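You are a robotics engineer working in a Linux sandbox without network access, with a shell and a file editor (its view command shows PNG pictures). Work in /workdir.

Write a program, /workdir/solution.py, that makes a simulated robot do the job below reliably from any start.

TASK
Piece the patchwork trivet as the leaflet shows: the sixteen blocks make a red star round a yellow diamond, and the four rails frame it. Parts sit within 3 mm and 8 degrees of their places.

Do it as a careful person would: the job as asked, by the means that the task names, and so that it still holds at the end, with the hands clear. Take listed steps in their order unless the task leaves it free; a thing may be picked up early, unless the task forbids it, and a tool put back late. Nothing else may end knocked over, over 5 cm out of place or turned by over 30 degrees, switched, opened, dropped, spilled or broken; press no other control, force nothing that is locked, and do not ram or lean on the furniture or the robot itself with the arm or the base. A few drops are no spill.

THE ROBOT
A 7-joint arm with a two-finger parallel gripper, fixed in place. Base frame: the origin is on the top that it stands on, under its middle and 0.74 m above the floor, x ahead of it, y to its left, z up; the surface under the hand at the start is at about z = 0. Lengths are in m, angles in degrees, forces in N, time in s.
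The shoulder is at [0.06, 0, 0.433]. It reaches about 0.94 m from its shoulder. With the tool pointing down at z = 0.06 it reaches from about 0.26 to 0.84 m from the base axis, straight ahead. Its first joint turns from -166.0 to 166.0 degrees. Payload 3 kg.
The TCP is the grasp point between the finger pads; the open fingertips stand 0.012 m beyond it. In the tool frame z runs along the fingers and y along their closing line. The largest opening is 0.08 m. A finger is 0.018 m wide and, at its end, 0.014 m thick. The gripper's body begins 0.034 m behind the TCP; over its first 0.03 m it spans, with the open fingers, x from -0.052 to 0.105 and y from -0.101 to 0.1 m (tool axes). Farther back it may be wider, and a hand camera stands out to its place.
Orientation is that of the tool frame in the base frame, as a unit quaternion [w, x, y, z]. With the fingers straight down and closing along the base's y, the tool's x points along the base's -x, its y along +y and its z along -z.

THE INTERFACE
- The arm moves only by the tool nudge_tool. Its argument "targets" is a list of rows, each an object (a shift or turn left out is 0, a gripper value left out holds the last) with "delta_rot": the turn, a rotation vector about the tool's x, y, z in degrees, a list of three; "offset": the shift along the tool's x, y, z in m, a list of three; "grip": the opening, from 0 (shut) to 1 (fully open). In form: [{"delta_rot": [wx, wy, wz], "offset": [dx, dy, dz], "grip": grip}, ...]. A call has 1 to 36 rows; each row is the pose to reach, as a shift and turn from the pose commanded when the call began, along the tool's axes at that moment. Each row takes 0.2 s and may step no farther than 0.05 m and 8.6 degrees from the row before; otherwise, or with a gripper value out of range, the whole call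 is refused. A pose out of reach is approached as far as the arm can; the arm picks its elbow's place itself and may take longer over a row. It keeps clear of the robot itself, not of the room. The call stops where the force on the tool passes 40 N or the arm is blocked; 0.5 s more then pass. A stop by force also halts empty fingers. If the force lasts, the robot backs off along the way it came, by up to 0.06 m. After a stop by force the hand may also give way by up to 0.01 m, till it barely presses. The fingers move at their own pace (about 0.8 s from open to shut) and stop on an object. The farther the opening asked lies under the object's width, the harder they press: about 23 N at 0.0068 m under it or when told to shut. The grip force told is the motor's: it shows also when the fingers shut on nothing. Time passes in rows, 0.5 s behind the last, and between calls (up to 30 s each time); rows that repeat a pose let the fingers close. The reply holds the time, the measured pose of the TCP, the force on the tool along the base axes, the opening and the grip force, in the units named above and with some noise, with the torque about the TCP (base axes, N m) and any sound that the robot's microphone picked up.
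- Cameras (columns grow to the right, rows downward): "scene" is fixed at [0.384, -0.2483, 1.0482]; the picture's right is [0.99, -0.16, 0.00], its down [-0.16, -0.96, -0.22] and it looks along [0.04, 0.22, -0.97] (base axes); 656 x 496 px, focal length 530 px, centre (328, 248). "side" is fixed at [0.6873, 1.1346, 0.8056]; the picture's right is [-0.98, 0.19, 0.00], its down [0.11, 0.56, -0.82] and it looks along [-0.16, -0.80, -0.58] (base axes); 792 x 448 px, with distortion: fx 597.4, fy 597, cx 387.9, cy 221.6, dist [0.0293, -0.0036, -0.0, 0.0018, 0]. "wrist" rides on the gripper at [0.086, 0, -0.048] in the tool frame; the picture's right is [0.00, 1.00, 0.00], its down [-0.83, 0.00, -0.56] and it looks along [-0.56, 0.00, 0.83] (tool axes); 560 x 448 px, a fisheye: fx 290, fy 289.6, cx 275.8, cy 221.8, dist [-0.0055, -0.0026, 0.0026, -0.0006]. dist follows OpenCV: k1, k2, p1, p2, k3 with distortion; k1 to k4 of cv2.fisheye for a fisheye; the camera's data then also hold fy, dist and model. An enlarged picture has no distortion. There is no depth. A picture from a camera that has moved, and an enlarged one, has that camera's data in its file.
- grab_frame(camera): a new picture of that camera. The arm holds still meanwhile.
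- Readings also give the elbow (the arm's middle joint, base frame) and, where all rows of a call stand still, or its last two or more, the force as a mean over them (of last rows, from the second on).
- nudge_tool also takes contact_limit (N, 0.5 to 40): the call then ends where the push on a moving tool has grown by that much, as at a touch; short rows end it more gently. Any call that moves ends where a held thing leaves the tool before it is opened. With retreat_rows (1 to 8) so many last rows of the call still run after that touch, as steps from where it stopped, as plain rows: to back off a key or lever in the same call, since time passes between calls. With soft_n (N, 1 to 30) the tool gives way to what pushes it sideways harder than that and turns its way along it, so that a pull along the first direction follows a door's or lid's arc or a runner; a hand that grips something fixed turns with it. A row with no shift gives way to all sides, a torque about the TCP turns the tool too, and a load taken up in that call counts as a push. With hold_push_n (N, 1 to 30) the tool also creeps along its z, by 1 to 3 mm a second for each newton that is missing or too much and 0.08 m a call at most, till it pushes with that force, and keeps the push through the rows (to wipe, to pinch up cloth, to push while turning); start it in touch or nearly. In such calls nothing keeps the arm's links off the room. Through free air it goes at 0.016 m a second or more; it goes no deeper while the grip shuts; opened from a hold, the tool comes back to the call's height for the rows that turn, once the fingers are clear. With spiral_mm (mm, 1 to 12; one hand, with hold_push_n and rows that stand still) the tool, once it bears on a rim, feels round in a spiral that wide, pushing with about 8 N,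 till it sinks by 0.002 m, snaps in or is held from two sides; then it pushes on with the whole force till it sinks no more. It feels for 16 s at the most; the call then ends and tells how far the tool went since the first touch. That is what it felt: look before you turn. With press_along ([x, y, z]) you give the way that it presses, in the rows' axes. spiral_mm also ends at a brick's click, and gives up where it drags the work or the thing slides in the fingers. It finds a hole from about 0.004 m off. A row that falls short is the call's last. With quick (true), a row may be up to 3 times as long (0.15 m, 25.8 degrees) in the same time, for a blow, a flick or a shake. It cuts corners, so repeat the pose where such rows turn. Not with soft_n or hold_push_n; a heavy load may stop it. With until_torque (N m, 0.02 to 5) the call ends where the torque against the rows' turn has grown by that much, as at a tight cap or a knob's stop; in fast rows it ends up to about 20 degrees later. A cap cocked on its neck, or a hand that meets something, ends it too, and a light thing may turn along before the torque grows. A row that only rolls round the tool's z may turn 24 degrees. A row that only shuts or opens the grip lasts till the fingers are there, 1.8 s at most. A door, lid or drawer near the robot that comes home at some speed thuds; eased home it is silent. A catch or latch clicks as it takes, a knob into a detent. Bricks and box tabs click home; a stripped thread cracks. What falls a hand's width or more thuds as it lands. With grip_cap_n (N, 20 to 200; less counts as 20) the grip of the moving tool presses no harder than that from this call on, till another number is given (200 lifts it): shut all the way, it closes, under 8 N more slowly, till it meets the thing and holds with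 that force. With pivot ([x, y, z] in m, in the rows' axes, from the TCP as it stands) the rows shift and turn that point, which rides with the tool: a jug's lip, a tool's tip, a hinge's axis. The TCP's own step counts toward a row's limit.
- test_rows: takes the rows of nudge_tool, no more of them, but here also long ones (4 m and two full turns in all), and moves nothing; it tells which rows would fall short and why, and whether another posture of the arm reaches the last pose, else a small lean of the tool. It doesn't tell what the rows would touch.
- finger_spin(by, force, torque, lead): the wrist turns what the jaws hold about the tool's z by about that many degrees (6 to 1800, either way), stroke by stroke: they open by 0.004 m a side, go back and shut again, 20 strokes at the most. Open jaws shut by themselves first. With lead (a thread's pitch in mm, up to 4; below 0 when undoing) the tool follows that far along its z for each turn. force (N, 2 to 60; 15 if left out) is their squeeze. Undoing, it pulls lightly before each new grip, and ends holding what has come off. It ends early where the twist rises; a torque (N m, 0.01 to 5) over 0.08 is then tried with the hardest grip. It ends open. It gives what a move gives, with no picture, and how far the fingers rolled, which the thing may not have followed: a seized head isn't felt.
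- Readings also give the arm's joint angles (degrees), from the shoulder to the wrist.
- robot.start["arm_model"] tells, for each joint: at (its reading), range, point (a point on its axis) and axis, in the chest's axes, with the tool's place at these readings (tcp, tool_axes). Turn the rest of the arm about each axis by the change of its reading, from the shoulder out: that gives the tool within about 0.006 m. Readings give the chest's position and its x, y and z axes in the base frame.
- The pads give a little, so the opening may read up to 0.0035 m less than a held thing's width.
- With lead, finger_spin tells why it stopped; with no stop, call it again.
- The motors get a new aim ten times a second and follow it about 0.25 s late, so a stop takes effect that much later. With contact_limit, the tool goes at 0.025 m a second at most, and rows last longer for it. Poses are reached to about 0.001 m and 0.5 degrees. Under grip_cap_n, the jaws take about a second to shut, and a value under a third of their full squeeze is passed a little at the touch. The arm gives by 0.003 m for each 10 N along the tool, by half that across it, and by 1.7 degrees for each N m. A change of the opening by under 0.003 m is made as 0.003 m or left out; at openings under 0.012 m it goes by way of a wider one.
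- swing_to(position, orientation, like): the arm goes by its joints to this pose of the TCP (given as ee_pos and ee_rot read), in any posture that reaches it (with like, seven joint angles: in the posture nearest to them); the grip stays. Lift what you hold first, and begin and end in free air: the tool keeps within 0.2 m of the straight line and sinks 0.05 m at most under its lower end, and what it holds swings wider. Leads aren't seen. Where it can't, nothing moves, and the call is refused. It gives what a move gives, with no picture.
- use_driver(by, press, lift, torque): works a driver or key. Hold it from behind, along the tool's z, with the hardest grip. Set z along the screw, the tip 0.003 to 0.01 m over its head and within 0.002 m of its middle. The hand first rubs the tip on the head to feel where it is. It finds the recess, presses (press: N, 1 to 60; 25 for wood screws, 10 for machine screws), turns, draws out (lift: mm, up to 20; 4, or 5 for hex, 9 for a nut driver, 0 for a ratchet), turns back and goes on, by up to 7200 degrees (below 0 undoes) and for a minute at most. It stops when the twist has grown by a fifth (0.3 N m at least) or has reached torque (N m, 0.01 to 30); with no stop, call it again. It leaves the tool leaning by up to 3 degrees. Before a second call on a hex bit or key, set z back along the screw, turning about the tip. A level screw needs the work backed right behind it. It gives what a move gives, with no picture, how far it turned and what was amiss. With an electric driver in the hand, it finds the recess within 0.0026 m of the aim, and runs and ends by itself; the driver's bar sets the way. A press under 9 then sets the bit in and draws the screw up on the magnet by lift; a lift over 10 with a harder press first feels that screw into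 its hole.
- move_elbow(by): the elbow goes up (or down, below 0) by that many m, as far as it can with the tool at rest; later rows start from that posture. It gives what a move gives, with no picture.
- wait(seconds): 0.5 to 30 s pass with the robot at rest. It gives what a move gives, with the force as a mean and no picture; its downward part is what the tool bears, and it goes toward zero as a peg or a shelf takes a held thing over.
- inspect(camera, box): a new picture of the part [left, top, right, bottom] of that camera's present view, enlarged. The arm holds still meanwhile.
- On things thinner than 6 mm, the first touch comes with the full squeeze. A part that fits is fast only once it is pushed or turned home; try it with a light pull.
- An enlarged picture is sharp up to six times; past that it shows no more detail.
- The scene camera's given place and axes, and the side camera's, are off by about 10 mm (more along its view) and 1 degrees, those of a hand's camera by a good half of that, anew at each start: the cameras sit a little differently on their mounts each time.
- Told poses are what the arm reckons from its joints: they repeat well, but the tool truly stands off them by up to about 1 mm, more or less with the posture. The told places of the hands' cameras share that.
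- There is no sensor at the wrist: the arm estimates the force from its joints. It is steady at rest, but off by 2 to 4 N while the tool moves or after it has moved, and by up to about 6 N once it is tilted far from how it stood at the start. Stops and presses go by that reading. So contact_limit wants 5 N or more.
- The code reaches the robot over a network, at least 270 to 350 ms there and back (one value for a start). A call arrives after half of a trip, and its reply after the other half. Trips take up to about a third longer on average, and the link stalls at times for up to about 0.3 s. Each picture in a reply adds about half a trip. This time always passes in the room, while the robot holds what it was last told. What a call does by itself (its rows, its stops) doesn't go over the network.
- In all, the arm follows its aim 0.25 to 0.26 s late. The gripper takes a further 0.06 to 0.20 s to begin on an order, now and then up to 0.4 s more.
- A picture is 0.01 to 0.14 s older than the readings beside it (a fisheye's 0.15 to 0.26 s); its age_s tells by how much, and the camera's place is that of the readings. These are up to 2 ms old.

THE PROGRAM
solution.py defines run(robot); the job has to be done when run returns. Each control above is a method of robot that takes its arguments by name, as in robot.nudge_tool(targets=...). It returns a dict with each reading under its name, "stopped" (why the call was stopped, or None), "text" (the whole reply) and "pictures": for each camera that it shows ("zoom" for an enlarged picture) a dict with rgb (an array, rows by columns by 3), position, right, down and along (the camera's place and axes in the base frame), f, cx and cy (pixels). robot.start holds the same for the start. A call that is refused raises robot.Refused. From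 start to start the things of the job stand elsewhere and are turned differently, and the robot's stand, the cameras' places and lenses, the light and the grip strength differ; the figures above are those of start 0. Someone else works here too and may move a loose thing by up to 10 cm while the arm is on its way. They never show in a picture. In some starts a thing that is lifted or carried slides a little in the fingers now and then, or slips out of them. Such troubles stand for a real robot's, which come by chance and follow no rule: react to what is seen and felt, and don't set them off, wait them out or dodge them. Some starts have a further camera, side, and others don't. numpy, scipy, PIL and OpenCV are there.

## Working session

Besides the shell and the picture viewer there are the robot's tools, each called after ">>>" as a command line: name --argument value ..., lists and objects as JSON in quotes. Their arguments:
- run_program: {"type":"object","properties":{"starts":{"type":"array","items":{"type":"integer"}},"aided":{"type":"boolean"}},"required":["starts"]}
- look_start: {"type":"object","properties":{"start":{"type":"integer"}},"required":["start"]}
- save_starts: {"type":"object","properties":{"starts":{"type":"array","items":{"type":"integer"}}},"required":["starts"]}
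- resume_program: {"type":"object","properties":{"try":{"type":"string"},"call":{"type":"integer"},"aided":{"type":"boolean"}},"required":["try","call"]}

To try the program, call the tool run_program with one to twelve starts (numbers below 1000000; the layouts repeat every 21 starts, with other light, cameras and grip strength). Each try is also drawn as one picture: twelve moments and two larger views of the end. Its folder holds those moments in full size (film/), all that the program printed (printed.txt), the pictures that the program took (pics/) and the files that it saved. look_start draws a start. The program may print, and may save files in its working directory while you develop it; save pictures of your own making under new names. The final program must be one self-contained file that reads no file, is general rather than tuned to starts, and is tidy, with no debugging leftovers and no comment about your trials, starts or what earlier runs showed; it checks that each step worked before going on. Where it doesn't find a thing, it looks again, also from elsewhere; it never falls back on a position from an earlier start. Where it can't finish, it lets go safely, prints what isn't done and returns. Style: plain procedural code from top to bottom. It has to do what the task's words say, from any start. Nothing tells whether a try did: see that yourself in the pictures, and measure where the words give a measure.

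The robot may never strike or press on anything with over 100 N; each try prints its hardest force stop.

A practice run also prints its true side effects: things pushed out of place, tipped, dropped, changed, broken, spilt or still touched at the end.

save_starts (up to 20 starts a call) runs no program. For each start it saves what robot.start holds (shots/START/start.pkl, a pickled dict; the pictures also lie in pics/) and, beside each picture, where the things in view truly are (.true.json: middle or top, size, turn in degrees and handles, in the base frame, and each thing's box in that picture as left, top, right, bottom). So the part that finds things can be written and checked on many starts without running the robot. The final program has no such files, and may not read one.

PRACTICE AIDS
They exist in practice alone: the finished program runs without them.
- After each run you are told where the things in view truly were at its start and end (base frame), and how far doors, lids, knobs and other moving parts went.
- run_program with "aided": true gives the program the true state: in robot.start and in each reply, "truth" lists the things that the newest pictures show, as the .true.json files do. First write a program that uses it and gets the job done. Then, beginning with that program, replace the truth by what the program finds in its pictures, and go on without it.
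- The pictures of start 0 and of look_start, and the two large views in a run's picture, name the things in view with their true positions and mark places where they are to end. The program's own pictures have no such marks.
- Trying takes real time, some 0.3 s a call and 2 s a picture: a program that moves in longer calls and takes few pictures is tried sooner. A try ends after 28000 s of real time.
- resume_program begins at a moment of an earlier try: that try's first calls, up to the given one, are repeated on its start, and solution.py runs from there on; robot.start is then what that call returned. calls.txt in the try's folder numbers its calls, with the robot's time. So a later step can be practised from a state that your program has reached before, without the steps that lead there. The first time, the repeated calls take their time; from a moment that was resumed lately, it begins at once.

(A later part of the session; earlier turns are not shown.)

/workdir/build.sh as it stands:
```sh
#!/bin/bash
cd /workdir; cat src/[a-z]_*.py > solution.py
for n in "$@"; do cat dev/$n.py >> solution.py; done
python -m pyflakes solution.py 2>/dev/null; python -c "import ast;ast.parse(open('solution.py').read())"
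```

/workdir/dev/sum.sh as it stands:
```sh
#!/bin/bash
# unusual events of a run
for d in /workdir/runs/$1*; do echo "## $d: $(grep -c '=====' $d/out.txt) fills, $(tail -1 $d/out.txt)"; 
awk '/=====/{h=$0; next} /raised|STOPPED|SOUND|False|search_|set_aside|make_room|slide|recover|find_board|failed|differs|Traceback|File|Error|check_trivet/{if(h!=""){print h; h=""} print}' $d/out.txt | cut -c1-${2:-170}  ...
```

```bash
cd /workdir && cat src/c_board.py src/d_map.py src/e_parts.py
```

```text
# ---------------------------------------------------------------- the board

def seats():
    """Every part's kind and place on the board, in the leaflet's order (the board's +y is its top)."""
    out = []
    for y in (1.5, 0.5, -0.5, -1.5):
        for x in (-1.5, -0.5, 0.5, 1.5):
            rim_x, rim_y = abs(x) > 1, abs(y) > 1
            kind = "cream" if rim_x and rim_y else "red" if rim_x or rim_y else "blue"
            corner = np.sign(x) * (-1 if rim_x else 1), np.sign(y) * (-1 if rim_y else 1)
            turn = np.degrees(np.arctan2(corner[1], corner[0])) - 45
            out.append({"kind": kind, "at": pose((x * PITCH, y * PITCH, BLOCK_THICK), (0, 0, turn)), "filled": False})
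    for side in range(4):
        out.append({"kind": "rail", "at": spin(90 * side) @ pose((*RAIL_SEAT, RAIL_THICK)), "filled": False})
    return out


def free_pegs():
    pegs = []
    for seat in S["seats"]:
        if seat["filled"]:
            continue
        if seat["kind"] == "rail":
            pegs += [(carry(seat["at"], (x, 0, 0))[:2], TALL_PEG) for x in (-HOLE_X, HOLE_X)]
        else:
            pegs.append((seat["at"][:2, 3], SHORT_PEG))
    return pegs


def peg_outline(eye, at, radius, height, chamfer):
    """Points of a peg's outline as seen from the eye, all in the board's frame."""
    angles = np.linspace(0, 2 * np.pi, 36, endpoint=False)
    ring = np.column_stack([np.cos(angles), np.sin(angles), 0 * angles])
    points = np.vstack([ring * r + (*at, z) for r, z in ((radius, 0), (radius, height - chamfer), (radius - chamfer, height))])
    sight = np.array([*at, height / 2]) - eye
    sight /= np.linalg.norm(sight)
    across = np.cross(sight, (0.001, 0, 1))
    across /= np.linalg.norm(across)
    outward = ring[::3] @ np.array([across, np.cross(sight, across), sight])
    rays = (points - eye) / ((points - eye) @ sight)[:, None]
    return np.stack([points[(rays @ outward.T).argmax(0)], np.cross(sight, outward), outward], 1)


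def board_model(view):
    green = cv2.GaussianBlur(ratio(view["rgb"], 1, 0), (0, 0), 0.6)
    seam = segment((-PAINT_HALF, PAINT_HALF, 0), (PAINT_HALF, -PAINT_HALF, 0), (0.707, 0.707, 0), 6, 0.2)
    seams = [seam @ seat["at"][:3, :3].T + [seat["at"][:3, 3], (0, 0, 0), (0, 0, 0)]
             for seat in S["seats"] if seat["filled"] and seat["kind"] in ("red", "blue")]
    seams = [(np.concatenate(seams), colours_of(view), 2.5)] if seams else []

    def model(T):
        eye = carry(inverse(T), camera_of(view)[:3, 3])
        edges = [peg_outline(eye, at, *size) for at, size in free_pegs()]
        for side in range(0, 360, 90):
            if turned(eye, -side)[1] < BOARD_HALF - 0.005:
                top = segment((-BOARD_HALF, BOARD_HALF, -0.0004), (BOARD_HALF, BOARD_HALF, -0.0004), (0, -1, 0), 24, 0.04)
                edges.append(turned(top, side))
        return [(np.concatenate(edges), green, 0.012)] + seams
    return model


def seated_boxes(T):
    return [box_of(seat["kind"], T @ seat["at"]) for seat in S["seats"] if seat["filled"]]


def board_pattern(step):
    """What the board should now look like from above: green, red and blue, and a rim that is not green."""
    n = int(0.135 / step)
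    x, y = np.meshgrid(*[np.arange(-n, n + 1) * step] * 2)
    pattern = np.zeros((*x.shape, 3), np.float32)
    pattern[..., 0] = np.where(np.maximum(abs(x), abs(y)) < BOARD_HALF, 1, -1)
    for seat in S["seats"]:
        if seat["filled"]:
            local = carry(inverse(seat["at"]), np.stack([x, y, 0 * x], -1))
            hx, hy, _ = half_size(seat["kind"])
            covered = (abs(local[..., 0]) < hx) & (abs(local[..., 1]) < hy)
            pattern[covered] = -0.5
            if seat["kind"] in ("red", "blue"):
                pattern[covered & (local[..., 0] + local[..., 1] > 0), 1 if seat["kind"] == "red" else 2] = 1
    return pattern


def spot_board(view, near, half, yaws):
    """Rough pose of the board within half of near, and how well it matches (1 is perfect)."""
    step, plane = 0.004, pose((near[0], near[1], S["level"]))
    rgb, valid = plan_view(view, plane, half + 0.17, step)
    colours = np.dstack([is_green(rgb), ratio(rgb, 0, 1) > 0.33, ratio(rgb, 2, 1) > 0.15]) * valid[..., None]
    pattern = np.pad(board_pattern(step), ((8, 8), (8, 8), (0, 0)))
    middle, best = (len(pattern) - 1) / 2, (-np.inf, None)
    for yaw in yaws:
        rotated = cv2.warpAffine(pattern, cv2.getRotationMatrix2D((middle, middle), -yaw, 1), pattern.shape[:2])
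        _, score, _, pixel = cv2.minMaxLoc(cv2.matchTemplate(colours.astype(np.float32), rotated, cv2.TM_CCORR))
        if score > best[0]:
            best = score, pose(plan_point(plane, rgb, step, np.add(pixel, middle)), (0, 0, yaw))
    return best[1], best[0] / pattern.clip(0).sum()


def fit_board(view, T, reaches, spread, boxes=()):
    seated = [(at, low, high - (0, 0, 0.001)) for at, low, high in seated_boxes(T)]
    return fit_edges(view, T, board_model(view), reaches, spread, seated + list(boxes))


def solve_mount(views, boards):
    """The camera's mounting for which all views agree on one level board at the known height."""
    corners = np.array([(x, y, 0) for x in (-0.08, 0.08) for y in (-0.08, 0.08)])
    in_camera = [carry(inverse(camera_of(v)) @ T, corners) for v, T in zip(views, boards)]

    def unpack(x):
        return pose(x[:3], x[3:6]), pose((x[6], x[7], S["level"]), (0, 0, x[8]))

    def misfit(x):
        mount, board = unpack(x)
        gaps = [carry(v["told"] @ mount, c) - carry(board, corners) for v, c in zip(views, in_camera)]
        return np.concatenate([np.ravel(gaps) / 0.0005, x[:3] / 0.01, x[3:6] / 0.6])

    result = least_squares(misfit, [0, 0, 0, 0, 0, 0, *boards[0][:2, 3], yaw_of(boards[0])], loss="soft_l1", x_scale="jac")
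    return (*unpack(result.x), 0.0005 * np.sqrt(np.mean(result.fun[:-6] ** 2)))


# ---------------------------------------------------------------- a height map of what stands about

MAP_HALF, MAP_STEP, GRID_CELLS = 1.2, 0.005, 260
LOW_TOP, UNSEEN_TOP = 0.036, 0.31  # the parts stay under the first; all else is taken to reach the second until mapped


def stereo_points(first, second):
    """Points on what two neighbouring views both show."""
    a, b = camera_of(first)[:3, 3], camera_of(second)[:3, 3]
    base, step = np.linalg.norm(b - a), 0.0018
    along = (b - a) / base
    up = np.array([0, 0, 1]) - along[2] * along
    up /= np.linalg.norm(up)
    plane = np.eye(4)
    plane[:3, :3], plane[:3, 3] = np.column_stack([along, np.cross(up, along), up]), (a + b) / 2 - up * a[2]
    (left, valid_left), (right, valid_right) = (plan_view(v, plane, 0.56, step) for v in (first, second))
    matcher = cv2.StereoSGBM_create(-16, 112, 7, P1=1200, P2=9000, disp12MaxDiff=1, preFilterCap=31,
                                    uniquenessRatio=12, speckleWindowSize=250, speckleRange=1)
    shift = matcher.compute(left, right) / 16.0
    row, column = np.nonzero((shift > -15) & (cv2.erode(valid_left.astype(np.uint8), np.ones((9, 9))) > 0))
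    shift = shift[row, column]
    keep = cv2.erode(valid_right.astype(np.uint8), np.ones((9, 9)))[row, np.clip(column - shift, 0, len(left) - 1).astype(int)] > 0
    middle = (len(left) - 1) / 2
    ground = carry(plane, np.column_stack([column - middle, row - middle, 0 * row]) * step)
    return (ground + (a - ground) * (shift * step / (shift * step + base))[:, None])[keep]


def level_out(points):
    """The points shifted up or down so that the table among them lies at height 0."""
    low = points[np.abs(points[:, 2]) < 0.025][::7]
    if len(low) < 500:
        return points
    middle = low.mean(0)
    terms = np.column_stack([(low - middle)[:, :2], np.ones(len(low))])
    plane = np.array([0, 0, np.percentile(low[:, 2], 25)])
    for band in (0.005, 0.004, 0.003, 0.003, 0.002, 0.002):
        above = low[:, 2] - terms @ plane
        near = (above < band) & (above > -2 * band)
        plane += np.linalg.solve(terms[near].T @ terms[near] + np.diag([1, 1, 1]), terms[near].T @ above[near])
    return points - np.outer((points - middle)[:, :2] @ plane[:2] + plane[2], (0, 0, 1))


def map_cell(points):
    cell = ((points[..., :2] + MAP_HALF) / MAP_STEP).astype(int)
    return tuple(np.moveaxis(np.clip(cell, 0, int(2 * MAP_HALF / MAP_STEP) - 1), -1, 0))


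def height_map(views):
    """Per cell, the greatest height that two pairs of views agree on, and the median over all pairs."""
    size = int(2 * MAP_HALF / MAP_STEP)
    layers = []
    for first, second in zip(views, views[1:]):
        points = level_out(stereo_points(first, second))
        layer = np.full((size, size), -1.0, np.float32)
        np.maximum.at(layer, map_cell(points), points[:, 2])
        layers.append(ndimage.median_filter(layer, 3))
    layers = np.sort(layers, axis=0)
    count = np.maximum((layers > -1).sum(0), 2)
    return layers[-2], np.take_along_axis(layers, -(count[None] // 2) - 1, 0)[0]


def build_map(views):
    """Keep the heights, and a grid of distances to everything that is taller than the parts."""
    heights, surface = height_map(views)
    ticks = (np.arange(len(heights)) + 0.5) * MAP_STEP - MAP_HALF
    x, y = np.meshgrid(ticks, ticks, indexing="ij")
    heights[(x < PLATE[1][0] + 0.03) & (y > PLATE[0][1] - 0.03) & (y < PLATE[1][1] + 0.03)] = -1
    tall = ndimage.binary_opening(heights > LOW_TOP, np.ones((2, 2)))
    patches, _ = ndimage.label(tall)
    tall &= np.bincount(patches.ravel())[patches] > 30
    tops = np.where(tall, heights, 0)
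    towering = ndimage.binary_opening(tops > 0.18, np.ones((3, 3)))
    tops[(heights == -1) & (ndimage.distance_transform_edt(~towering) * MAP_STEP < 0.07)] = 0.32
    corner = np.array(map_cell(S["board"][:3, 3])) - GRID_CELLS // 2
    corner = np.clip(corner, 0, len(heights) - GRID_CELLS)
    tops = tops[corner[0]:corner[0] + GRID_CELLS, corner[1]:corner[1] + GRID_CELLS]
    solid = np.minimum(tops, 0.33)[..., None] > (np.arange(84) + 0.5) * MAP_STEP
    distance = ndimage.distance_transform_edt(~solid).astype(np.float32) - 0.5
    distance[solid] = 0.5 - ndimage.distance_transform_cdt(solid, "chessboard")[solid]
    surface[heights == -1] = -1
    S["floor"] = MAT_THICK * ndimage.binary_dilation((surface > MAT_THICK / 2) | (surface == -1), iterations=2)
    S.update(heights=surface, distances=distance * MAP_STEP, grid_origin=np.append(corner * MAP_STEP - MAP_HALF, 0) + MAP_STEP / 2)


def tall_distance(points):
    if "distances" not in S:
        return points[..., 2] - UNSEEN_TOP
    cells = np.moveaxis((points - S["grid_origin"]) / MAP_STEP, -1, 0)
    above = np.maximum(points[..., 2] - S["distances"].shape[2] * MAP_STEP, 0)
    return ndimage.map_coordinates(S["distances"], cells, order=1, mode="nearest") + above


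def floor_distance(points):
    """Height above the table, or above a mat where there may be one."""
    return points[..., 2] - (S["floor"][map_cell(points)] if "floor" in S else MAT_THICK)


def in_sight(eye, point):
    """Whether nothing tall, nor the robot's stand, is between the eye and the point."""
    line = point + (eye - point) * np.linspace(0.06, 1, 40)[:, None]
    return min(tall_distance(line).min() + 0.004, stand_distance(line).min()) > 0


# ---------------------------------------------------------------- blocks and rails in pictures

def block_model(view, kind):
    colour = colours_of(view)
    a = PAINT_HALF if kind in ("red", "blue") else (PAINT_HALF + BLOCK_HALF) / 2
    sides = np.concatenate([turned(segment((-a, a, 0), (a, a, 0), (0, -1, 0), 14, 0.15), side) for side in range(0, 360, 90)])
    if kind in ("red", "blue"):
        sides = np.concatenate([sides, segment((-a, a, 0), (a, -a, 0), (0.707, 0.707, 0), 14, 0.15)])
    socket = [(circle(0, SOCKET_RADIUS), lightness(view["rgb"]), 0.04)] if kind == "blank" else []
    return lambda T: [(sides, colour, 2.5)] + socket


def colour_at(view, T, points, percentile=50):
    uv = project(view, carry(T, points))[None]
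    seen = sample(usable_pixels(view), uv, cv2.INTER_NEAREST)[0] > 0
    return np.percentile(sample(view["rgb"], uv)[0][seen], percentile, axis=0) if seen.sum() > len(points) / 3 else None


def name_block(view, T):
    """The kind of the block whose top is at T, and T turned to its coloured corner; (None, T) if it is no block."""
    patch = np.array([(x, y, 0) for y in (0.01, 0.014, 0.018) for x in np.linspace(0.005 - y, y - 0.005, 5)])
    quarters = [colour_at(view, T @ spin(90 * k), patch) for k in range(4)]
    if any(q is None for q in quarters):
        return None, T
    quarters = np.array(quarters, float)
    red, warm = ratio(quarters, 0, 1), ratio(quarters, 1, 2)
    for k in range(4):
        own, other = [k, k - 1], [k - 2, k - 3]
        if red[own].min() > red[other].max() + 0.08 and red[other].max() < 0.09 and warm[own].max() < 0.15 \
                and quarters[other, 1].min() > 1.2 * quarters[own, 1].max():
            return "red", T @ spin(90 * k)
        if warm[own].max() < -0.05 and red[own].max() < 0 and warm[other].min() > warm[own].max() + 0.2 and red[other].min() > -0.03:
            return "blue", T @ spin(90 * k)
    around, middle = colour_at(view, T, circle(0, 0.034)[:, 0]), colour_at(view, T, circle(0, 0.003)[:, 0], 15)
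    if around is None or middle is None or np.ptp(red) > 0.05 or np.ptp(warm) > 0.08 or quarters[:, 1].min() < 0.65 * quarters[:, 1].max():
        return None, T
    if middle[1] < 0.7 * quarters[:, 1].min():
        return "blank" if -0.01 < red.mean() < 0.14 and 0.04 < warm.mean() < 0.3 else None, T
    if -0.04 < red.mean() < 0.09 and -0.05 < warm.mean() < 0.2 and quarters[:, 1].mean() > 0.9 * around[1]:
        return "cream", T
    return None, T


def block_shapes(view, plane, half):
    """Rough poses of bright squares and of red or blue half squares of a block's size."""
    step = 0.001
    rgb, valid = plan_view(view, plane, half, step)
    rgb = cv2.GaussianBlur(rgb, (0, 0), 0.8)
    area = (2 * PAINT_HALF / step) ** 2
    layers = ((ratio(rgb, 0, 1), np.arange(0.12, 0.55, 0.06), 3), (ratio(rgb, 2, 0), np.arange(0.04, 0.45, 0.07), 3),
              (rgb.min(2), np.geomspace(55, 245, 14), 4))
    found = []
    for layer, levels, corners in layers:
        for level in levels:
            mask = cv2.morphologyEx(((layer > level) & valid).astype(np.uint8), cv2.MORPH_OPEN, np.ones((3, 3), np.uint8))
            for outline in cv2.findContours(mask, cv2.RETR_LIST, cv2.CHAIN_APPROX_SIMPLE)[0]:
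                size = cv2.contourArea(outline)
                if not 0.55 < size / area * (2 if corners == 3 else 1) < 1.5:
                    continue
                if corners == 4:
                    centre, sides, turn = cv2.minAreaRect(outline)
                    fill = size / (sides[0] * sides[1]) if min(sides) > 0.72 * max(sides) else 0
                else:
                    hull, tips = cv2.minEnclosingTriangle(outline.astype(np.float32))
                    tips = tips.reshape(3, 2)
                    lengths = np.linalg.norm(np.roll(tips, 1, 0) - np.roll(tips, 2, 0), axis=1)
                    a, b = np.delete(tips, lengths.argmax(), 0)
                    centre, turn = (a + b) / 2, np.degrees(np.arctan2(*(a - b)[::-1])) + 45
                    fill = size / hull if 1.15 < lengths.max() / lengths.min() < 1.8 else 0
                if fill > 0.8:
                    found.append((fill, pose(plan_point(plane, rgb, step, centre), (0, 0, turn + yaw_of(plane)))))
    shapes = []
    for _, T in sorted(found, key=lambda item: -item[0]):
        if all(apart(T, other) > 0.012 for other in shapes):
            shapes.append(T)
    return shapes


def rail_model(view):
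    rgb = cv2.GaussianBlur(view["rgb"], (0, 0), 0.6)
    hue, light = np.dstack([ratio(rgb, 0, 2), ratio(rgb, 0, 1)]), lightness(rgb)
    holes = np.concatenate([circle(x, HOLE_RADIUS) for x in (-HOLE_X, HOLE_X)])

    def model(T):
        eye, outline = carry(inverse(T), camera_of(view)[:3, 3]), []
        for side in range(0, 360, 90):
            length, width = RAIL_HALF[::-1] if side % 180 else RAIL_HALF
            z = -RAIL_THICK if turned(eye, -side)[1] > width else 0
            outline.append(turned(segment((-length, width, z), (length, width, z), (0, -1, 0), 6 if side % 180 else 40, 0.03 + 0.2 * (side % 180 > 0)), side))
        return [(np.concatenate(outline), hue, 0.01), (holes, light, 0.04)]
    return model


def holed_shapes(view, plane, half):
    """Rough poses of rails (brown bars with two dark holes the right way apart) and of blanks (squares round one)."""
    step = 0.001
    rgb, valid = plan_view(view, plane, half, step)
    light = cv2.GaussianBlur(lightness(rgb), (0, 0), 1.3)
    depth = cv2.morphologyEx(light, cv2.MORPH_BLACKHAT, np.ones((13, 13), np.uint8))
    for kernel in (np.ones((1, 17), np.uint8), np.ones((17, 1), np.uint8), np.eye(13, dtype=np.uint8), np.eye(13, dtype=np.uint8)[::-1]):
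        depth = np.minimum(depth, cv2.morphologyEx(light, cv2.MORPH_BLACKHAT, kernel))
    depth, brown = cv2.GaussianBlur(depth, (0, 0), 1.5), cv2.blur(ratio(rgb, 0, 1), (3, 3))
    spots = (depth > 0.16) & (depth == cv2.dilate(depth, np.ones((15, 15)))) & valid & (cv2.blur(brown, (17, 17)) > 0.01)
    spots, shapes = np.argwhere(spots)[:, ::-1].astype(float), []
    smooth = cv2.GaussianBlur(rgb.astype(np.float32), (0, 0), 1.5)
    edges = np.minimum(np.linalg.norm(np.dstack(np.gradient(smooth, axis=(0, 1))), axis=2), 12)
    square = box_points((-BLOCK_HALF, -BLOCK_HALF, 0), (BLOCK_HALF, BLOCK_HALF, 0.001), 0.002) / step
    square = square[np.abs(square[:, :2]).max(1) > BLOCK_HALF / step - 0.1]
    squares = np.array([turned(square, turn)[:, :2] for turn in range(0, 90, 3)])
    for i, a in enumerate(spots):
        if np.ptp(sample(light, a + circle(0, 0.013 / step)[None, :, 0, :2])) < 0.3:
            turn = 3 * sample(edges, a + squares).mean(1).argmax()
            shapes.append(("blank", pose(plan_point(plane, rgb, step, a), (0, 0, turn + yaw_of(plane)))))
        for b in spots[:i][abs(np.linalg.norm(spots[:i] - a, axis=1) * step / (2 * HOLE_X) - 1) < 0.13]:
            line = (a + (b - a) * np.r_[-0.12:-0.06:3j, 0.08:0.92:30j, 1.06:1.12:3j][:, None])[None]
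            if sample(brown, line).min() > 0.03 and np.ptp(sample(light, line)) < 0.8:
                turn = np.degrees(np.arctan2(*(b - a)[::-1]))
                shapes.append(("rail", pose(plan_point(plane, rgb, step, (a + b) / 2), (0, 0, turn + yaw_of(plane)))))
    return shapes


def fit_part(view, kind, T, reaches, spread):
    return fit_edges(view, T, (rail_model(view) if kind == "rail" else block_model(view, kind)), reaches, spread)


def along_sight(T, eye, rise):
    """T slid along the line of sight until its top has risen by so much."""
    ray = eye - T[:3, 3]
    return pose(ray * rise / (ray @ T[:3, 2])) @ T


def measure_part(view, kind, T):
    """The part of this kind near T as the picture shows it, or None if it is not there."""
    eye = camera_of(view)[:3, 3]
    distance = np.linalg.norm(eye - T[:3, 3])
    lean = (3, 3) if kind == "rail" else (10, 10)
    T, share, _ = fit_part(view, kind, T, (0.005, 0.003, 0.0015), (0.01, 0.01, 0.01 if distance < 0.3 else 0.002, *lean, 10))
    if share < 0.6 or not -0.008 < T[2, 3] - S["level"] < 0.05 or not in_sight(eye, T[:3, 3]):
        return None
    if kind != "rail":
        name, T = name_block(view, T)
        if name != kind:
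            return None
    if distance > 0.2 and not over_board(kind, T):
        T = along_sight(T, eye, np.clip(T[2, 3], BLOCK_THICK, BLOCK_THICK + MAT_THICK) - T[2, 3])
    return {"kind": kind, "at": T, "doubt": distance / share, "eye": eye}


def over_board(kind, T):
    local = carry(inverse(S["board"]), part_points(kind, T))
    return np.abs(local[:, :2]).max(1).min() < BOARD_HALF - 0.006


def find_parts(view, near, half):
    """The blocks and rails that a picture shows within half of near, seated ones apart."""
    plane = pose((near[0], near[1], S["level"] + 0.01))
    guesses = [name_block(view, T) for T in block_shapes(view, plane, half)]
    guesses += holed_shapes(view, plane, half + 0.08)
    parts = []
    for kind, T in guesses:
        part = kind and measure_part(view, kind, T)
        if part and not is_seated(part) and all(apart(part["at"], other["at"]) > 0.012 for other in parts):
            parts.append(part)
    return parts


def is_seated(part):
    local = inverse(S["board"]) @ part["at"]
    return any(seat["filled"] and seat["kind"] == part["kind"] and np.linalg.norm((local - seat["at"])[:3, 3]) < 0.011
               for seat in S["seats"])


def agreed_parts(sightings):
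    """The parts that several views agree on, each where their lines of sight meet."""
    parts = []
    for best in sorted(sightings, key=lambda part: part["doubt"]):
        same = [part for part in sightings if part["kind"] == best["kind"] and apart(part["at"], best["at"]) < 0.016]
        if len(same) < 2 or any(apart(best["at"], part["at"]) < 0.02 for part in parts):
            continue
        weight = np.diag([0, 0, 0.03])
        total = weight @ (0, 0, S["level"] + 0.009)
        for part in same:
            ray = part["at"][:3, 3] - part["eye"]
            across = np.eye(3) - np.outer(ray, ray) / (ray @ ray)
            weight, total = weight + across, total + across @ part["eye"]
        at = pose(np.linalg.solve(weight, total), (0, 0, yaw_of(best["at"])))
        parts.append({"kind": best["kind"], "at": at, "doubt": 0.22})
    return parts


def remember(sightings):
    """Add the sightings to the list of loose parts, or bring its entries up to date."""
    for seen in sightings:
        known = [part for part in S["parts"] if apart(part["at"], seen["at"]) < 0.018]
        if not known:
            S["parts"].append(seen)
        elif seen["doubt"] < 1.1 * known[0]["doubt"] or seen["kind"] != known[0]["kind"] or apart(known[0]["at"], seen["at"]) > 0.008:
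            known[0].update(seen)


def forget(part):
    S["parts"] = [other for other in S["parts"] if other is not part]
```

```bash
cd /workdir && ./build.sh shim
```

```text
(no output)
```

>>> run_program --starts '[0,7]'

```text
start 0: the program ran to its end; ended at 3720 s after 1920 calls; force stops 2, the hardest at 40 N; side effects: none; picture: runs/016_start0/film.png
truly, at the start (base frame, m): trivet backboard middle [0.421, 0.043, 0.013], turned 52.0 degrees; cream quilt block middle [0.741, 0.249, 0.015], turned 134.0 degrees; red and cream quilt block middle [0.431, 0.301, 0.007], turned -129.0 degrees; red and cream quilt block middle [0.688, 0.302, 0.015], turned 135.0 degrees; cream quilt block middle [0.567, 0.182, 0.015], turned -132.0 degrees; red and cream quilt block middle [0.734, 0.136, 0.015], turned -44.0 degrees; blue and yellow quilt block middle [0.283, -0.102, 0.015], turned -42.0 degrees; blue and yellow quilt block middle [0.794, 0.196, 0.015], turned 133.0 degrees; red and cream quilt block middle [0.628, 0.242, 0.015], turned 46.0 degrees; red and cream quilt block middle [0.681, 0.189, 0.015], turned 42.0 degrees; blue and yellow quilt block middle [0.336, -0.155, 0.015], turned 45.0 degrees; blue and yellow quilt block middle [0.23, -0.049, 0.015], turned -43.0 degrees; red and cream quilt block middle [0.684, 0.048, 0.015], turned -76.0 degrees; cream quilt block middle [0.437, -0.196, 0.013], turned -41.0 degrees; red and cream quilt block middle [0.612, -0.018, 0.007], turned -19.0 degrees; red and cream quilt block middle [0.487, 0.389, 0.007], turned 9.0 degrees
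truly, at the end (base frame, m): trivet backboard middle [0.421, 0.043, 0.013], turned 52.0 degrees; cream quilt block middle [0.324, 0.03, 0.018], turned -37.0 degrees; red and cream quilt block middle [0.489, 0.019, 0.018], turned -128.0 degrees; red and cream quilt block middle [0.352, 0.067, 0.018], turned 53.0 degrees; cream quilt block middle [0.517, 0.055, 0.018], turned -127.0 degrees; red and cream quilt block middle [0.444, 0.112, 0.018], turned -38.0 degrees; blue and yellow quilt block middle [0.389, 0.038, 0.018], turned -38.0 degrees; blue and yellow quilt block middle [0.416, 0.075, 0.018], turned -129.0 degrees; red and cream quilt block middle [0.461, -0.018, 0.018], turned -38.0 degrees; red and cream quilt block middle [0.397, -0.026, 0.018], turned 143.0 degrees; blue and yellow quilt block middle [0.453, 0.047, 0.018], turned 141.0 degrees; blue and yellow quilt block middle [0.425, 0.011, 0.018], turned 52.0 degrees; red and cream quilt block middle [0.481, 0.083, 0.018], turned 53.0 degrees; cream quilt block middle [0.433, -0.054, 0.018], turned -38.0 degrees; red and cream quilt block middle [0.379, 0.103, 0.018], turned 141.0 degrees; red and cream quilt block middle [0.361, 0.002, 0.018], turned -127.0 degrees
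Trouble with a red part: the held thing left the tool; the commanded pose is now the measured one
Trouble with a rail part: stopped in row 5: the held thing left the tool; the commanded pose is now the measured one
Trouble with a rail part: the part could not be set down
Trouble with a rail part: the held thing left the tool; the commanded pose is now the measured one
Trouble with a rail part: stopped in row 6: the held thing left the tool; the commanded pose is now the measured one
Trouble with a rail part: stopped in row 5: the held thing left the tool; the commanded pose is now the measured one
Trouble with a rail part: stopped in row 5: the held thing left the tool; the commanded pose is now the measured one
Not done: no part at seats 17 (rail)

start 7: the program ran to its end; ended at 2680 s after 1704 calls; force stops 3, the hardest at 81 N; side effects: none; picture: runs/016_start7/film.png
truly, at the start (base frame, m): trivet backboard middle [0.416, -0.055, 0.013], turned -133.0 degrees; cream quilt block middle [0.708, 0.209, 0.015], turned 133.0 degrees; red and cream quilt block middle [0.527, 0.306, 0.013], turned 140.0 degrees; red and cream quilt block middle [0.656, 0.262, 0.015], turned 135.0 degrees; cream quilt block middle [0.534, 0.143, 0.015], turned -133.0 degrees; red and cream quilt block middle [0.599, 0.106, 0.015], turned -53.0 degrees; blue and yellow quilt block middle [0.226, -0.121, 0.015], turned -39.0 degrees; blue and yellow quilt block middle [0.77, 0.145, 0.015], turned 163.0 degrees; red and cream quilt block middle [0.593, 0.225, 0.015], turned -36.0 degrees; red and cream quilt block middle [0.632, 0.165, 0.015], turned -132.0 degrees; blue and yellow quilt block middle [0.282, -0.171, 0.015], turned 49.0 degrees;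 blue and yellow quilt block middle [0.174, -0.041, 0.015], turned 42.0 degrees; red and cream quilt block middle [0.613, 0.014, 0.015], turned 122.0 degrees; cream quilt block middle [0.338, -0.22, 0.015], turned 138.0 degrees; red and cream quilt block middle [0.554, 0.058, 0.015], turned -58.0 degrees; red and cream quilt block middle [0.49, 0.395, 0.007], turned 133.0 degrees
truly, at the end (base frame, m): trivet backboard middle [0.415, -0.048, 0.013], turned -132.0 degrees; cream quilt block middle [0.318, -0.053, 0.018], turned 138.0 degrees; red and cream quilt block middle [0.351, -0.084, 0.018], turned -132.0 degrees; red and cream quilt block middle [0.379, 0.016, 0.018], turned 136.0 degrees; cream quilt block middle [0.41, 0.049, 0.018], turned -133.0 degrees; red and cream quilt block middle [0.444, 0.018, 0.018], turned -44.0 degrees; blue and yellow quilt block middle [0.382, -0.049, 0.018], turned -42.0 degrees; blue and yellow quilt block middle [0.413, -0.015, 0.018], turned -136.0 degrees; red and cream quilt block middle [0.385, -0.115, 0.018], turned 136.0 degrees; red and cream quilt block middle [0.451, -0.112, 0.018], turned -42.0 degrees; blue and yellow quilt block middle [0.448, -0.047, 0.018], turned 138.0 degrees; blue and yellow quilt block middle [0.416, -0.081, 0.018], turned 46.0 degrees; red and cream quilt block middle [0.478, -0.013, 0.018], turned 47.0 degrees; cream quilt block middle [0.512, -0.044, 0.018], turned -133.0 degrees; red and cream quilt block middle [0.482, -0.078, 0.018], turned -133.0 degrees; red and cream quilt block middle [0.348, -0.019, 0.018], turned 48.0 degrees
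Trouble with a red part: the held thing left the tool; the commanded pose is now the measured one
Trouble with a red part: the held thing left the tool; the commanded pose is now the measured one
Trouble with a rail part: the hand has no room at the seat
Trouble with a rail part: the hand has no room at the seat
Trouble with a rail part: the hand has no room at the seat
Trouble with a rail part: the hand has no room at the seat
Trouble with a rail part: the hand has no room at the seat
Trouble with a rail part: the hand has no room at the seat
Trouble with a rail part: the held thing left the tool; the commanded pose is now the measured one
Trouble with a rail part: no such part can be reached
Trouble with a rail part: the part could not be set down
Trouble with a rail part: stopped in row 5: the held thing left the tool; the commanded pose is now the measured one
Trouble with a rail part: stopped in row 5: the held thing left the tool; the commanded pose is now the measured one
Trouble with a rail part: the hand has no room at the seat
Trouble with a rail part: the hand has no room at the seat
Trouble with a rail part: the hand has no room at the seat
Trouble with a rail part: the hand has no room at the seat
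Trouble with a rail part: the hand has no room at the seat
Trouble with a rail part: the hand has no room at the seat
Trouble with a rail part: the hand has no room at the seat
Trouble with a rail part: the hand has no room at the seat
Trouble with a rail part: the hand has no room at the seat
Trouble with a rail part: the hand has no room at the seat
Trouble with a rail part: the hand has no room at the seat
Trouble with a rail part: the hand has no room at the seat
Not done: no part at seats 17 (rail)
```

```bash
cd /workdir && dev/sum.sh 016_start0 190 150
```

```text
## /workdir/runs/016_start0: 22 fills, 4252| 3720 END
  81|   68 fill ('=========', 0, 'cream')
 108|   98 set_aside (288.9 -68.0 68.6 y137.3 t39.8)
 123|  111 set_aside -> ('(321.4 243.2 75.2 y-119.9 t40.0)', 'blue', '(321.5 243.1 13.9 y-120.0 t0.0)')
 312|  312 fill ('=========', 6, 'blue')
 331|  330 held_as_taken -> (False, 'v40', '(0.3 -0.0 9.6 r[ -0.5  -0.  -89.8])')
 331|  330 lower_onto_seat -> (False, '(424.6 10.4 68.3 y-37.4 t0.2)', '(0.1 -0.3 33.4 y0.4 t0.6)')
 331|  330 set_aside (424.6 10.4 68.3 y-37.4 t0.2)
 344|  342 set_aside -> ('(371.0 267.1 78.8 y-0.2 t0.6)', 'blue', '(371.4 267.7 13.9 y-90.0 t0.0)')
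 451|  446 fill ('=========', 9, 'blue')
 461|  457 close_on -> (False, '(794.0 195.0 21.6 y-46.7 t0.7)')
 462|  459 search_near (('blue',), array([794. , 195. ,  21.6]))
 465|  461 search_near -> ('v51', ['blue(711.3 151.4 22.0 y-46.8 t0.8)'])
 465|  461 pick -> (False, 0.0, '(764.5 142.9 178.7 y-120.1 t0.3)', None)
 502|  496 fill ('=========', 10, 'blue')
 522|  518 swing raised Refused('it found no way there; nothing moved')
 666|  651 fill ('=========', 14, 'red')
 685|  672 STOPPED the held thing left the tool; the commanded pose is now the measured one (629.1 243.0 78.6 y-151.9 t0.2) [1.0, -1.6, 1.4]
 685|  672 swing raised RuntimeError('the held thing left the tool; the commanded pose is now the measured one')
 685|  672 travel failed the held thing left the tool; the commanded pose is now the measured one (352.3 65.9 67.5 y142.3 t0.0) [ 13.  30.  -0. 165.  -0. -15.  50.]
 685|  672 lower_onto_seat raised RuntimeError('the held thing left the tool; the commanded pose is now the measured one')
 685|  672 recover (629.1 243.0 78.6 y-151.9 t0.2)
 686|  673 search_near (('red',), array([629.3, 243.7,  78.6]))
 688|  675 search_near -> ('v68', ['red(628.8 244.0 22.0 y-61.2 t2.2)'])
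 781|  753 fill ('=========', 16, 'rail')
 787|  760 posture differs [-41.  31.   0. 160.   0. -11.   3.] [-44.  31.   8. 159.  21. -11. -14.]
 805|  776 held_as_taken -> (False, 'v76', '(0.0 0.0 5.1 r[  -0.    0. -180.])')
 805|  776 lower_onto_seat -> (False, '(510.2 -11.2 66.9 y-127.7 t0.2)', '(-0.6 0.1 36.5 y179.8 t0.2)')
 805|  776 set_aside (510.2 -11.2 66.9 y-127.7 t0.2)
 823|  790 set_aside -> ('(370.4 267.0 75.0 y-120.3 t0.2)', 'rail', '(370.5 267.8 14.6 y59.8 t0.0)')
 840|  805 held_as_taken -> (False, 'v78', '(-4.3 -0.3 4.3 r[  2.7   0.1 179.8])')
 840|  805 lower_onto_seat -> (False, '(509.3 -11.9 66.9 y-127.8 t0.1)', '(-3.8 0.2 37.3 y179.6 t1.8)')
 840|  805 set_aside (509.3 -11.9 66.9 y-127.8 t0.1)
 854|  818 set_aside -> ('(368.4 264.7 74.5 y-119.8 t1.6)', 'rail', '(370.7 268.2 14.4 y60.0 t0.0)')
 872|  834 held_as_taken -> (False, 'v80', '(-4.1 -0.1 5.2 r[ -0.1  -0.2 179.9])')
 872|  834 lower_onto_seat -> (False, '(509.9 -11.3 65.9 y-127.4 t0.2)', '(-4.5 0.0 35.4 y-179.9 t0.1)')
 872|  834 set_aside (509.9 -11.3 65.9 y-127.4 t0.2)
 888|  846 set_aside -> ('(368.4 263.9 74.0 y-119.8 t0.3)', 'rail', '(370.3 268.0 13.5 y60.1 t0.0)')
 907|  862 held_as_taken -> (False, 'v82', '(-4.1 0.0 5.5 r[  1.9   0.  179.7])')
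 907|  862 lower_onto_seat -> (False, '(509.5 -12.2 66.8 y-127.3 t0.2)', '(-3.4 0.1 36.0 y180.0 t1.3)')
 907|  862 set_aside (509.5 -12.2 66.8 y-127.3 t0.2)
 923|  875 set_aside -> ('(367.9 263.8 73.5 y-119.7 t1.1)', 'rail', '(370.8 267.8 13.0 y60.0 t0.0)')
 941|  890 held_as_taken -> (False, 'v84', '(-5.0 0.4 8.5 r[   2.2   -0.2 -179.6])')
 941|  890 lower_onto_seat -> (False, '(508.9 -11.9 66.1 y-127.4 t0.1)', '(-4.3 -1.0 32.3 y-179.5 t1.4)')
 941|  890 set_aside (508.9 -11.9 66.1 y-127.4 t0.1)
 956|  904 set_aside -> ('(368.1 262.4 74.4 y-120.1 t1.2)', 'rail', '(370.6 268.0 10.4 y60.3 t0.0)')
 974|  920 held_as_taken -> (False, 'v86', '(-3.5 -0.1 5.6 r[ -0.2  -0.3 179.8])')
 974|  920 lower_onto_seat -> (False, '(509.7 -12.1 66.2 y-127.7 t0.1)', '(-3.1 0.3 35.2 y179.7 t0.4)')
 974|  920 set_aside (509.7 -12.1 66.2 y-127.7 t0.1)
 989|  932 set_aside -> ('(368.6 264.4 74.5 y-119.8 t0.3)', 'rail', '(370.6 267.7 13.8 y60.0 t0.0)')
1007|  948 held_as_taken -> (False, 'v88', '(-4.5 0.1 6.0 r[  1.8   0.1 179.8])')
1007|  948 lower_onto_seat -> (False, '(509.3 -12.6 66.9 y-127.6 t0.3)', '(-3.4 0.2 35.6 y179.7 t1.4)')
1007|  948 set_aside (509.3 -12.6 66.9 y-127.6 t0.3)
1023|  960 set_aside -> ('(368.3 264.0 74.9 y-119.6 t0.9)', 'rail', '(370.4 268.1 13.1 y60.2 t0.0)')
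1037|  973 STOPPED stopped in row 5: the held thing left the tool; the commanded pose is now the measured one (368.9 267.3 65.0 y-119.6 t0.3) [0.4, -1.5, 0.6]
1037|  973 pick raised RuntimeError('stopped in row 5: the held thing left the tool; the commanded pose is now the measured one')
1037|  973 fetch raised RuntimeError('stopped in row 5: the held thing left the tool; the commanded pose is now the measured one')
1037|  973 recover (368.9 267.3 65.0 y-119.6 t0.3)
1038|  975 search_near (('rail',), array([369. , 267.2,  65. ]))
1048|  982 search_near -> ('v92', ['rail(372.1 268.6 14.0 y-113.1 t4.0)'])
1059|  989 look_at_part -> (False, 'v93', '(439.5 117.9 37.3 y141.8 t1.3)', '0.26')
1059|  989 search_near (('red',), array([439.5, 117.9,  37.3]))
1062|  992 search_near -> ('v94', ['red(440.6 110.5 38.2 y141.6 t6.1)', 'red(476.8 82.4 36.5 y-127.7 t0.9)'])
1062|  992 pick -> (False, 0.0, '(440.3 118.0 188.7 y-149.7 t19.9)', None)
1073|  998 pick -> (False, 0.0, '(440.6 110.4 95.8 y141.6 t6.3)', None)
1094| 1012 pick -> (False, 0.0, '(458.9 -16.6 90.9 y-127.1 t3.3)', None)
1113| 1025 look_at_part -> (False, 'v98', '(476.8 82.4 36.5 y-127.7 t0.9)', '0.27')
1113| 1025 search_near (('red',), array([476.8,  82.4,  36.5]))
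1120| 1032 search_near -> ('v100', ['red(478.1 76.5 34.2 y-127.3 t2.1)', 'red(442.5 112.2 28.7 y142.2 t0.6)', 'red(460.2 -19.6 25.6 y142.4 t3.7)'])
1120| 1032 pick -> (False, 0.0, '(458.1 49.8 145.5 y-119.9 t0.2)', None)
1136| 1042 look_at_part -> (False, 'v101', '(478.1 76.5 34.2 y-127.3 t2.1)', '0.24')
1136| 1042 search_near (('red',), array([478.1,  76.5,  34.2]))
1143| 1048 search_near -> ('v103', ['red(399.9 -20.8 34.6 y-36.7 t3.3)', 'red(442.5 112.2 28.7 y142.2 t0.6)', 'red(460.2 -19.6 25.6 y142.4 t3.7)'])
1143| 1048 pick -> (False, 0.0, '(483.0 67.3 149.8 y119.8 t20.1)', None)
1171| 1066 close_on -> (False, '(396.3 -26.4 26.2 y-36.1 t5.3)')
1175| 1069 search_near (('red',), array([396.3, -26.4,  26.2]))
1181| 1074 search_near -> ('v106', ['red(460.2 -19.6 25.6 y142.4 t3.7)'])
1181| 1074 pick -> (False, 0.0575, '(401.3 -35.7 150.2 y120.0 t20.3)', None)
1196| 1083 pick -> (False, 0.0, '(474.1 81.0 97.1 y141.5 t14.2)', None)
1231| 1111 held_as_taken -> (False, 'v110', '(-63.3 0.1 -4.9 r[-0.1  8.7  0.4])')
1231| 1111 lower_onto_seat -> (False, '(472.9 -59.2 65.9 y-127.5 t0.2)', '(-3.0 -0.3 45.5 y0.4 t8.7)')
1231| 1111 set_aside (472.9 -59.2 65.9 y-127.5 t0.2)
1252| 1125 set_aside -> ('(337.9 213.1 74.7 y-120.3 t8.5)', 'rail', '(370.7 267.6 15.2 y-120.0 t0.0)')
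1281| 1149 held_as_taken -> (False, 'v112', '(-4.0 -0.1 5.0 r[0.3 0.2 0. ])')
1281| 1149 lower_onto_seat -> (False, '(510.2 -10.9 66.4 y-127.3 t0.4)', '(-4.8 -0.0 36.1 y0.3 t0.3)')
1281| 1149 set_aside (510.2 -10.9 66.4 y-127.3 t0.4)
1294| 1162 set_aside -> ('(368.8 264.0 77.2 y-120.3 t0.3)', 'rail', '(371.2 267.4 16.6 y-120.2 t0.0)')
1322| 1185 held_as_taken -> (False, 'v114', '(-4.6 -0.1 5.1 r[0.2 0.5 0.2])')
1322| 1185 lower_onto_seat -> (False, '(509.5 -10.9 66.6 y-127.7 t0.1)', '(-5.0 -0.5 36.2 y0.1 t0.6)')
1322| 1185 set_aside (509.5 -10.9 66.6 y-127.7 t0.1)
1332| 1194 STOPPED stopped in row 4: the held thing left the tool; the commanded pose is now the measured one (368.4 264.6 26.2 y-120.1 t0.6) [0.5, -0.9, 1.5]
1332| 1194 set_aside raised RuntimeError('the part could not be set down')
1332| 1194 recover (368.4 264.6 26.2 y-120.1 t0.6)
1334| 1196 search_near (('rail',), array([368.3, 264.7,  26.3]))
1336| 1198 search_near -> ('v115', ['rail(369.5 268.1 14.0 y-119.5 t7.2)'])
1349| 1208 pick -> (False, 0.0, '(368.9 268.9 74.1 y-119.3 t7.1)', None)
1393| 1249 held_as_taken -> (False, 'v120', '(21.3 -0.1 5.3 r[  2.    0.2 180. ])')
1393| 1249 lower_onto_seat -> (False, '(521.3 3.9 66.4 y-128.0 t0.0)', '(0.7 -0.5 35.8 y179.8 t1.2)')
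1393| 1249 set_aside (521.3 3.9 66.4 y-128.0 t0.0)
1407| 1264 set_aside -> ('(355.8 360.3 75.9 y-120.0 t1.1)', 'rail', '(345.2 342.0 15.2 y60.0 t0.0)')
1434| 1289 held_as_taken -> (False, 'v122', '(-3.1 0.1 9.8 r[  0.5  -0.1 179.9])')
1434| 1289 lower_onto_seat -> (False, '(509.3 -11.7 66.2 y-128.0 t0.1)', '(-4.1 -0.6 31.1 y179.7 t0.3)')
1434| 1289 set_aside (509.3 -11.7 66.2 y-128.0 t0.1)
1447| 1304 set_aside -> ('(343.6 338.5 77.8 y-119.6 t0.3)', 'rail', '(345.1 341.3 12.7 y60.3 t0.0)')
1472| 1327 held_as_taken -> (False, 'v124', '(-4.5 -0.2 4.6 r[  2.5   0.1 179.7])')
1472| 1327 lower_onto_seat -> (False, '(509.7 -11.4 66.1 y-127.8 t0.2)', '(-5.9 -0.2 36.2 y179.8 t1.6)')
1472| 1327 set_aside (509.7 -11.4 66.1 y-127.8 t0.2)
1487| 1343 set_aside -> ('(343.3 338.4 74.2 y-119.8 t1.4)', 'rail', '(345.9 342.1 13.7 y59.9 t0.0)')
1512| 1366 held_as_taken -> (False, 'v126', '(-5.5 -0.1 4.8 r[  -1.2    0.3 -179.7])')
1512| 1366 lower_onto_seat -> (False, '(509.5 -13.2 66.5 y-127.8 t0.1)', '(-5.3 0.7 36.3 y-179.7 t0.7)')
1512| 1366 set_aside (509.5 -13.2 66.5 y-127.8 t0.1)
1524| 1382 set_aside -> ('(342.7 337.0 73.7 y-120.3 t0.7)', 'rail', '(345.7 342.5 13.7 y60.0 t0.0)')
1549| 1406 held_as_taken -> (False, 'v128', '(-4.6 0.2 7.2 r[   1.6   -0.2 -179.9])')
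1549| 1406 lower_onto_seat -> (False, '(508.9 -12.3 65.9 y-128.0 t0.1)', '(-4.7 -0.6 33.4 y180.0 t1.1)')
1549| 1406 set_aside (508.9 -12.3 65.9 y-128.0 t0.1)
1565| 1422 set_aside -> ('(342.6 337.8 74.2 y-120.3 t1.0)', 'rail', '(345.7 342.1 11.1 y59.8 t0.0)')
1565| 1422 fill ('=========', 17, 'rail')
1590| 1445 held_as_taken -> (False, 'v130', '(-65.1 -0.1 9.4 r[   4.1   -0.3 -179.8])')
1590| 1445 lower_onto_seat -> (False, '(428.5 167.6 66.2 y142.3 t0.3)', '(5.8 0.5 31.7 y0.3 t2.3)')
1590| 1445 set_aside (428.5 167.6 66.2 y142.3 t0.3)
1603| 1458 set_aside -> ('(312.4 285.0 74.5 y-119.8 t2.8)', 'rail', '(345.6 342.1 13.1 y60.3 t0.0)')
1631| 1480 held_as_taken -> (False, 'v132', '(-64.1 -0.1 4.2 r[  3.6  -0.3 179.8])')
1631| 1480 lower_onto_seat -> (False, '(428.0 167.4 66.9 y142.0 t0.3)', '(4.4 -0.3 37.1 y-0.2 t2.1)')
1631| 1480 set_aside (428.0 167.4 66.9 y142.0 t0.3)
1645| 1493 set_aside -> ('(313.2 286.6 74.7 y-120.1 t2.3)', 'rail', '(345.6 342.5 13.6 y59.8 t0.0)')
1673| 1515 held_as_taken -> (False, 'v134', '(-61.8 0.3 3.9 r[  -2.7   -0.3 -179.6])')
1673| 1515 lower_onto_seat -> (False, '(427.4 167.5 65.9 y142.5 t0.1)', '(1.7 0.3 36.5 y0.7 t1.7)')
1673| 1515 set_aside (427.4 167.5 65.9 y142.5 t0.1)
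1688| 1528 set_aside -> ('(266.8 336.6 74.4 y-150.2 t1.4)', 'rail', '(321.0 367.3 13.1 y30.2 t0.0)')
1808| 1612 fill ('=========', 19, 'rail')
1840| 1640 STOPPED the held thing left the tool; the commanded pose is now the measured one (396.0 -134.9 69.5 y141.2 t0.4) [0.4, -1.0, 0.7]
1840| 1640 swing raised RuntimeError('the held thing left the tool; the commanded pose is now the measured one')
1840| 1640 travel failed the held thing left the tool; the commanded pose is now the measured one (413.3 -83.4 66.0 y142.4 t0.0) [-13.  31.  -0. 155.  -0.  -6.  24.]
1840| 1640 lower_onto_seat raised RuntimeError('the held thing left the tool; the commanded pose is now the measured one')
1840| 1640 recover (396.0 -134.9 69.5 y141.2 t0.4)
1841| 1641 search_near (('rail',), array([ 395. , -137.2,   69.6]))
1844| 1644 search_near -> ('v146', ['rail(340.0 -117.6 22.0 y-38.4 t1.3)', 'red(394.6 -30.5 36.2 y-37.3 t3.9)'])
1853| 1650 look_at_part -> (False, 'v147', '(358.8 -2.3 37.0 y52.8 t1.2)', '0.27')
1853| 1650 search_near (('red',), array([358.8,  -2.3,  37. ]))
1863| 1658 search_near -> ('v150', ['rail(340.6 -117.5 21.6 y-38.2 t10.0)', 'red(394.6 -30.5 36.2 y-37.3 t3.9)', 'red(460.2 -19.6 25.6 y142.4 t3.7)'])
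1863| 1658 pick -> (False, 0.0, '(354.1 -0.6 208.8 y149.9 t20.3)', None)
1876| 1666 pick -> (False, 0.0, '(393.3 -29.5 99.6 y141.8 t14.3)', None)
1912| 1696 held_as_taken -> (False, 'v153', '(58.7 -0.4 7.2 r[  2.1   0.3 179.6])')
1912| 1696 lower_onto_seat -> (False, '(413.6 -83.5 65.4 y142.5 t0.1)', '(-1.3 0.5 32.9 y179.8 t1.3)')
1912| 1696 set_aside (413.6 -83.5 65.4 y142.5 t0.1)
1929| 1712 set_aside -> ('(373.9 392.7 73.9 y-119.8 t1.5)', 'rail', '(345.6 342.0 12.4 y59.8 t0.0)')
1986| 1750 lower_onto_seat -> (False, '(411.8 -82.1 65.6 y142.8 t0.3)', '(0.4 0.6 35.9 y0.1 t0.3)')
1986| 1750 set_aside (411.8 -82.1 65.6 y142.8 t0.3)
2003| 1765 set_aside -> ('(373.4 392.4 72.9 y-119.8 t0.1)', 'rail', '(344.6 342.9 13.4 y-120.3 t0.0)')
2034| 1791 held_as_taken -> (False, 'v160', '(56.7 -0.5 5.0 r[ 0.5 -1.5  0.2])')
2034| 1791 lower_onto_seat -> (False, '(413.5 -83.7 66.8 y143.0 t0.2)', '(-3.6 1.2 36.4 y0.4 t1.4)')
```

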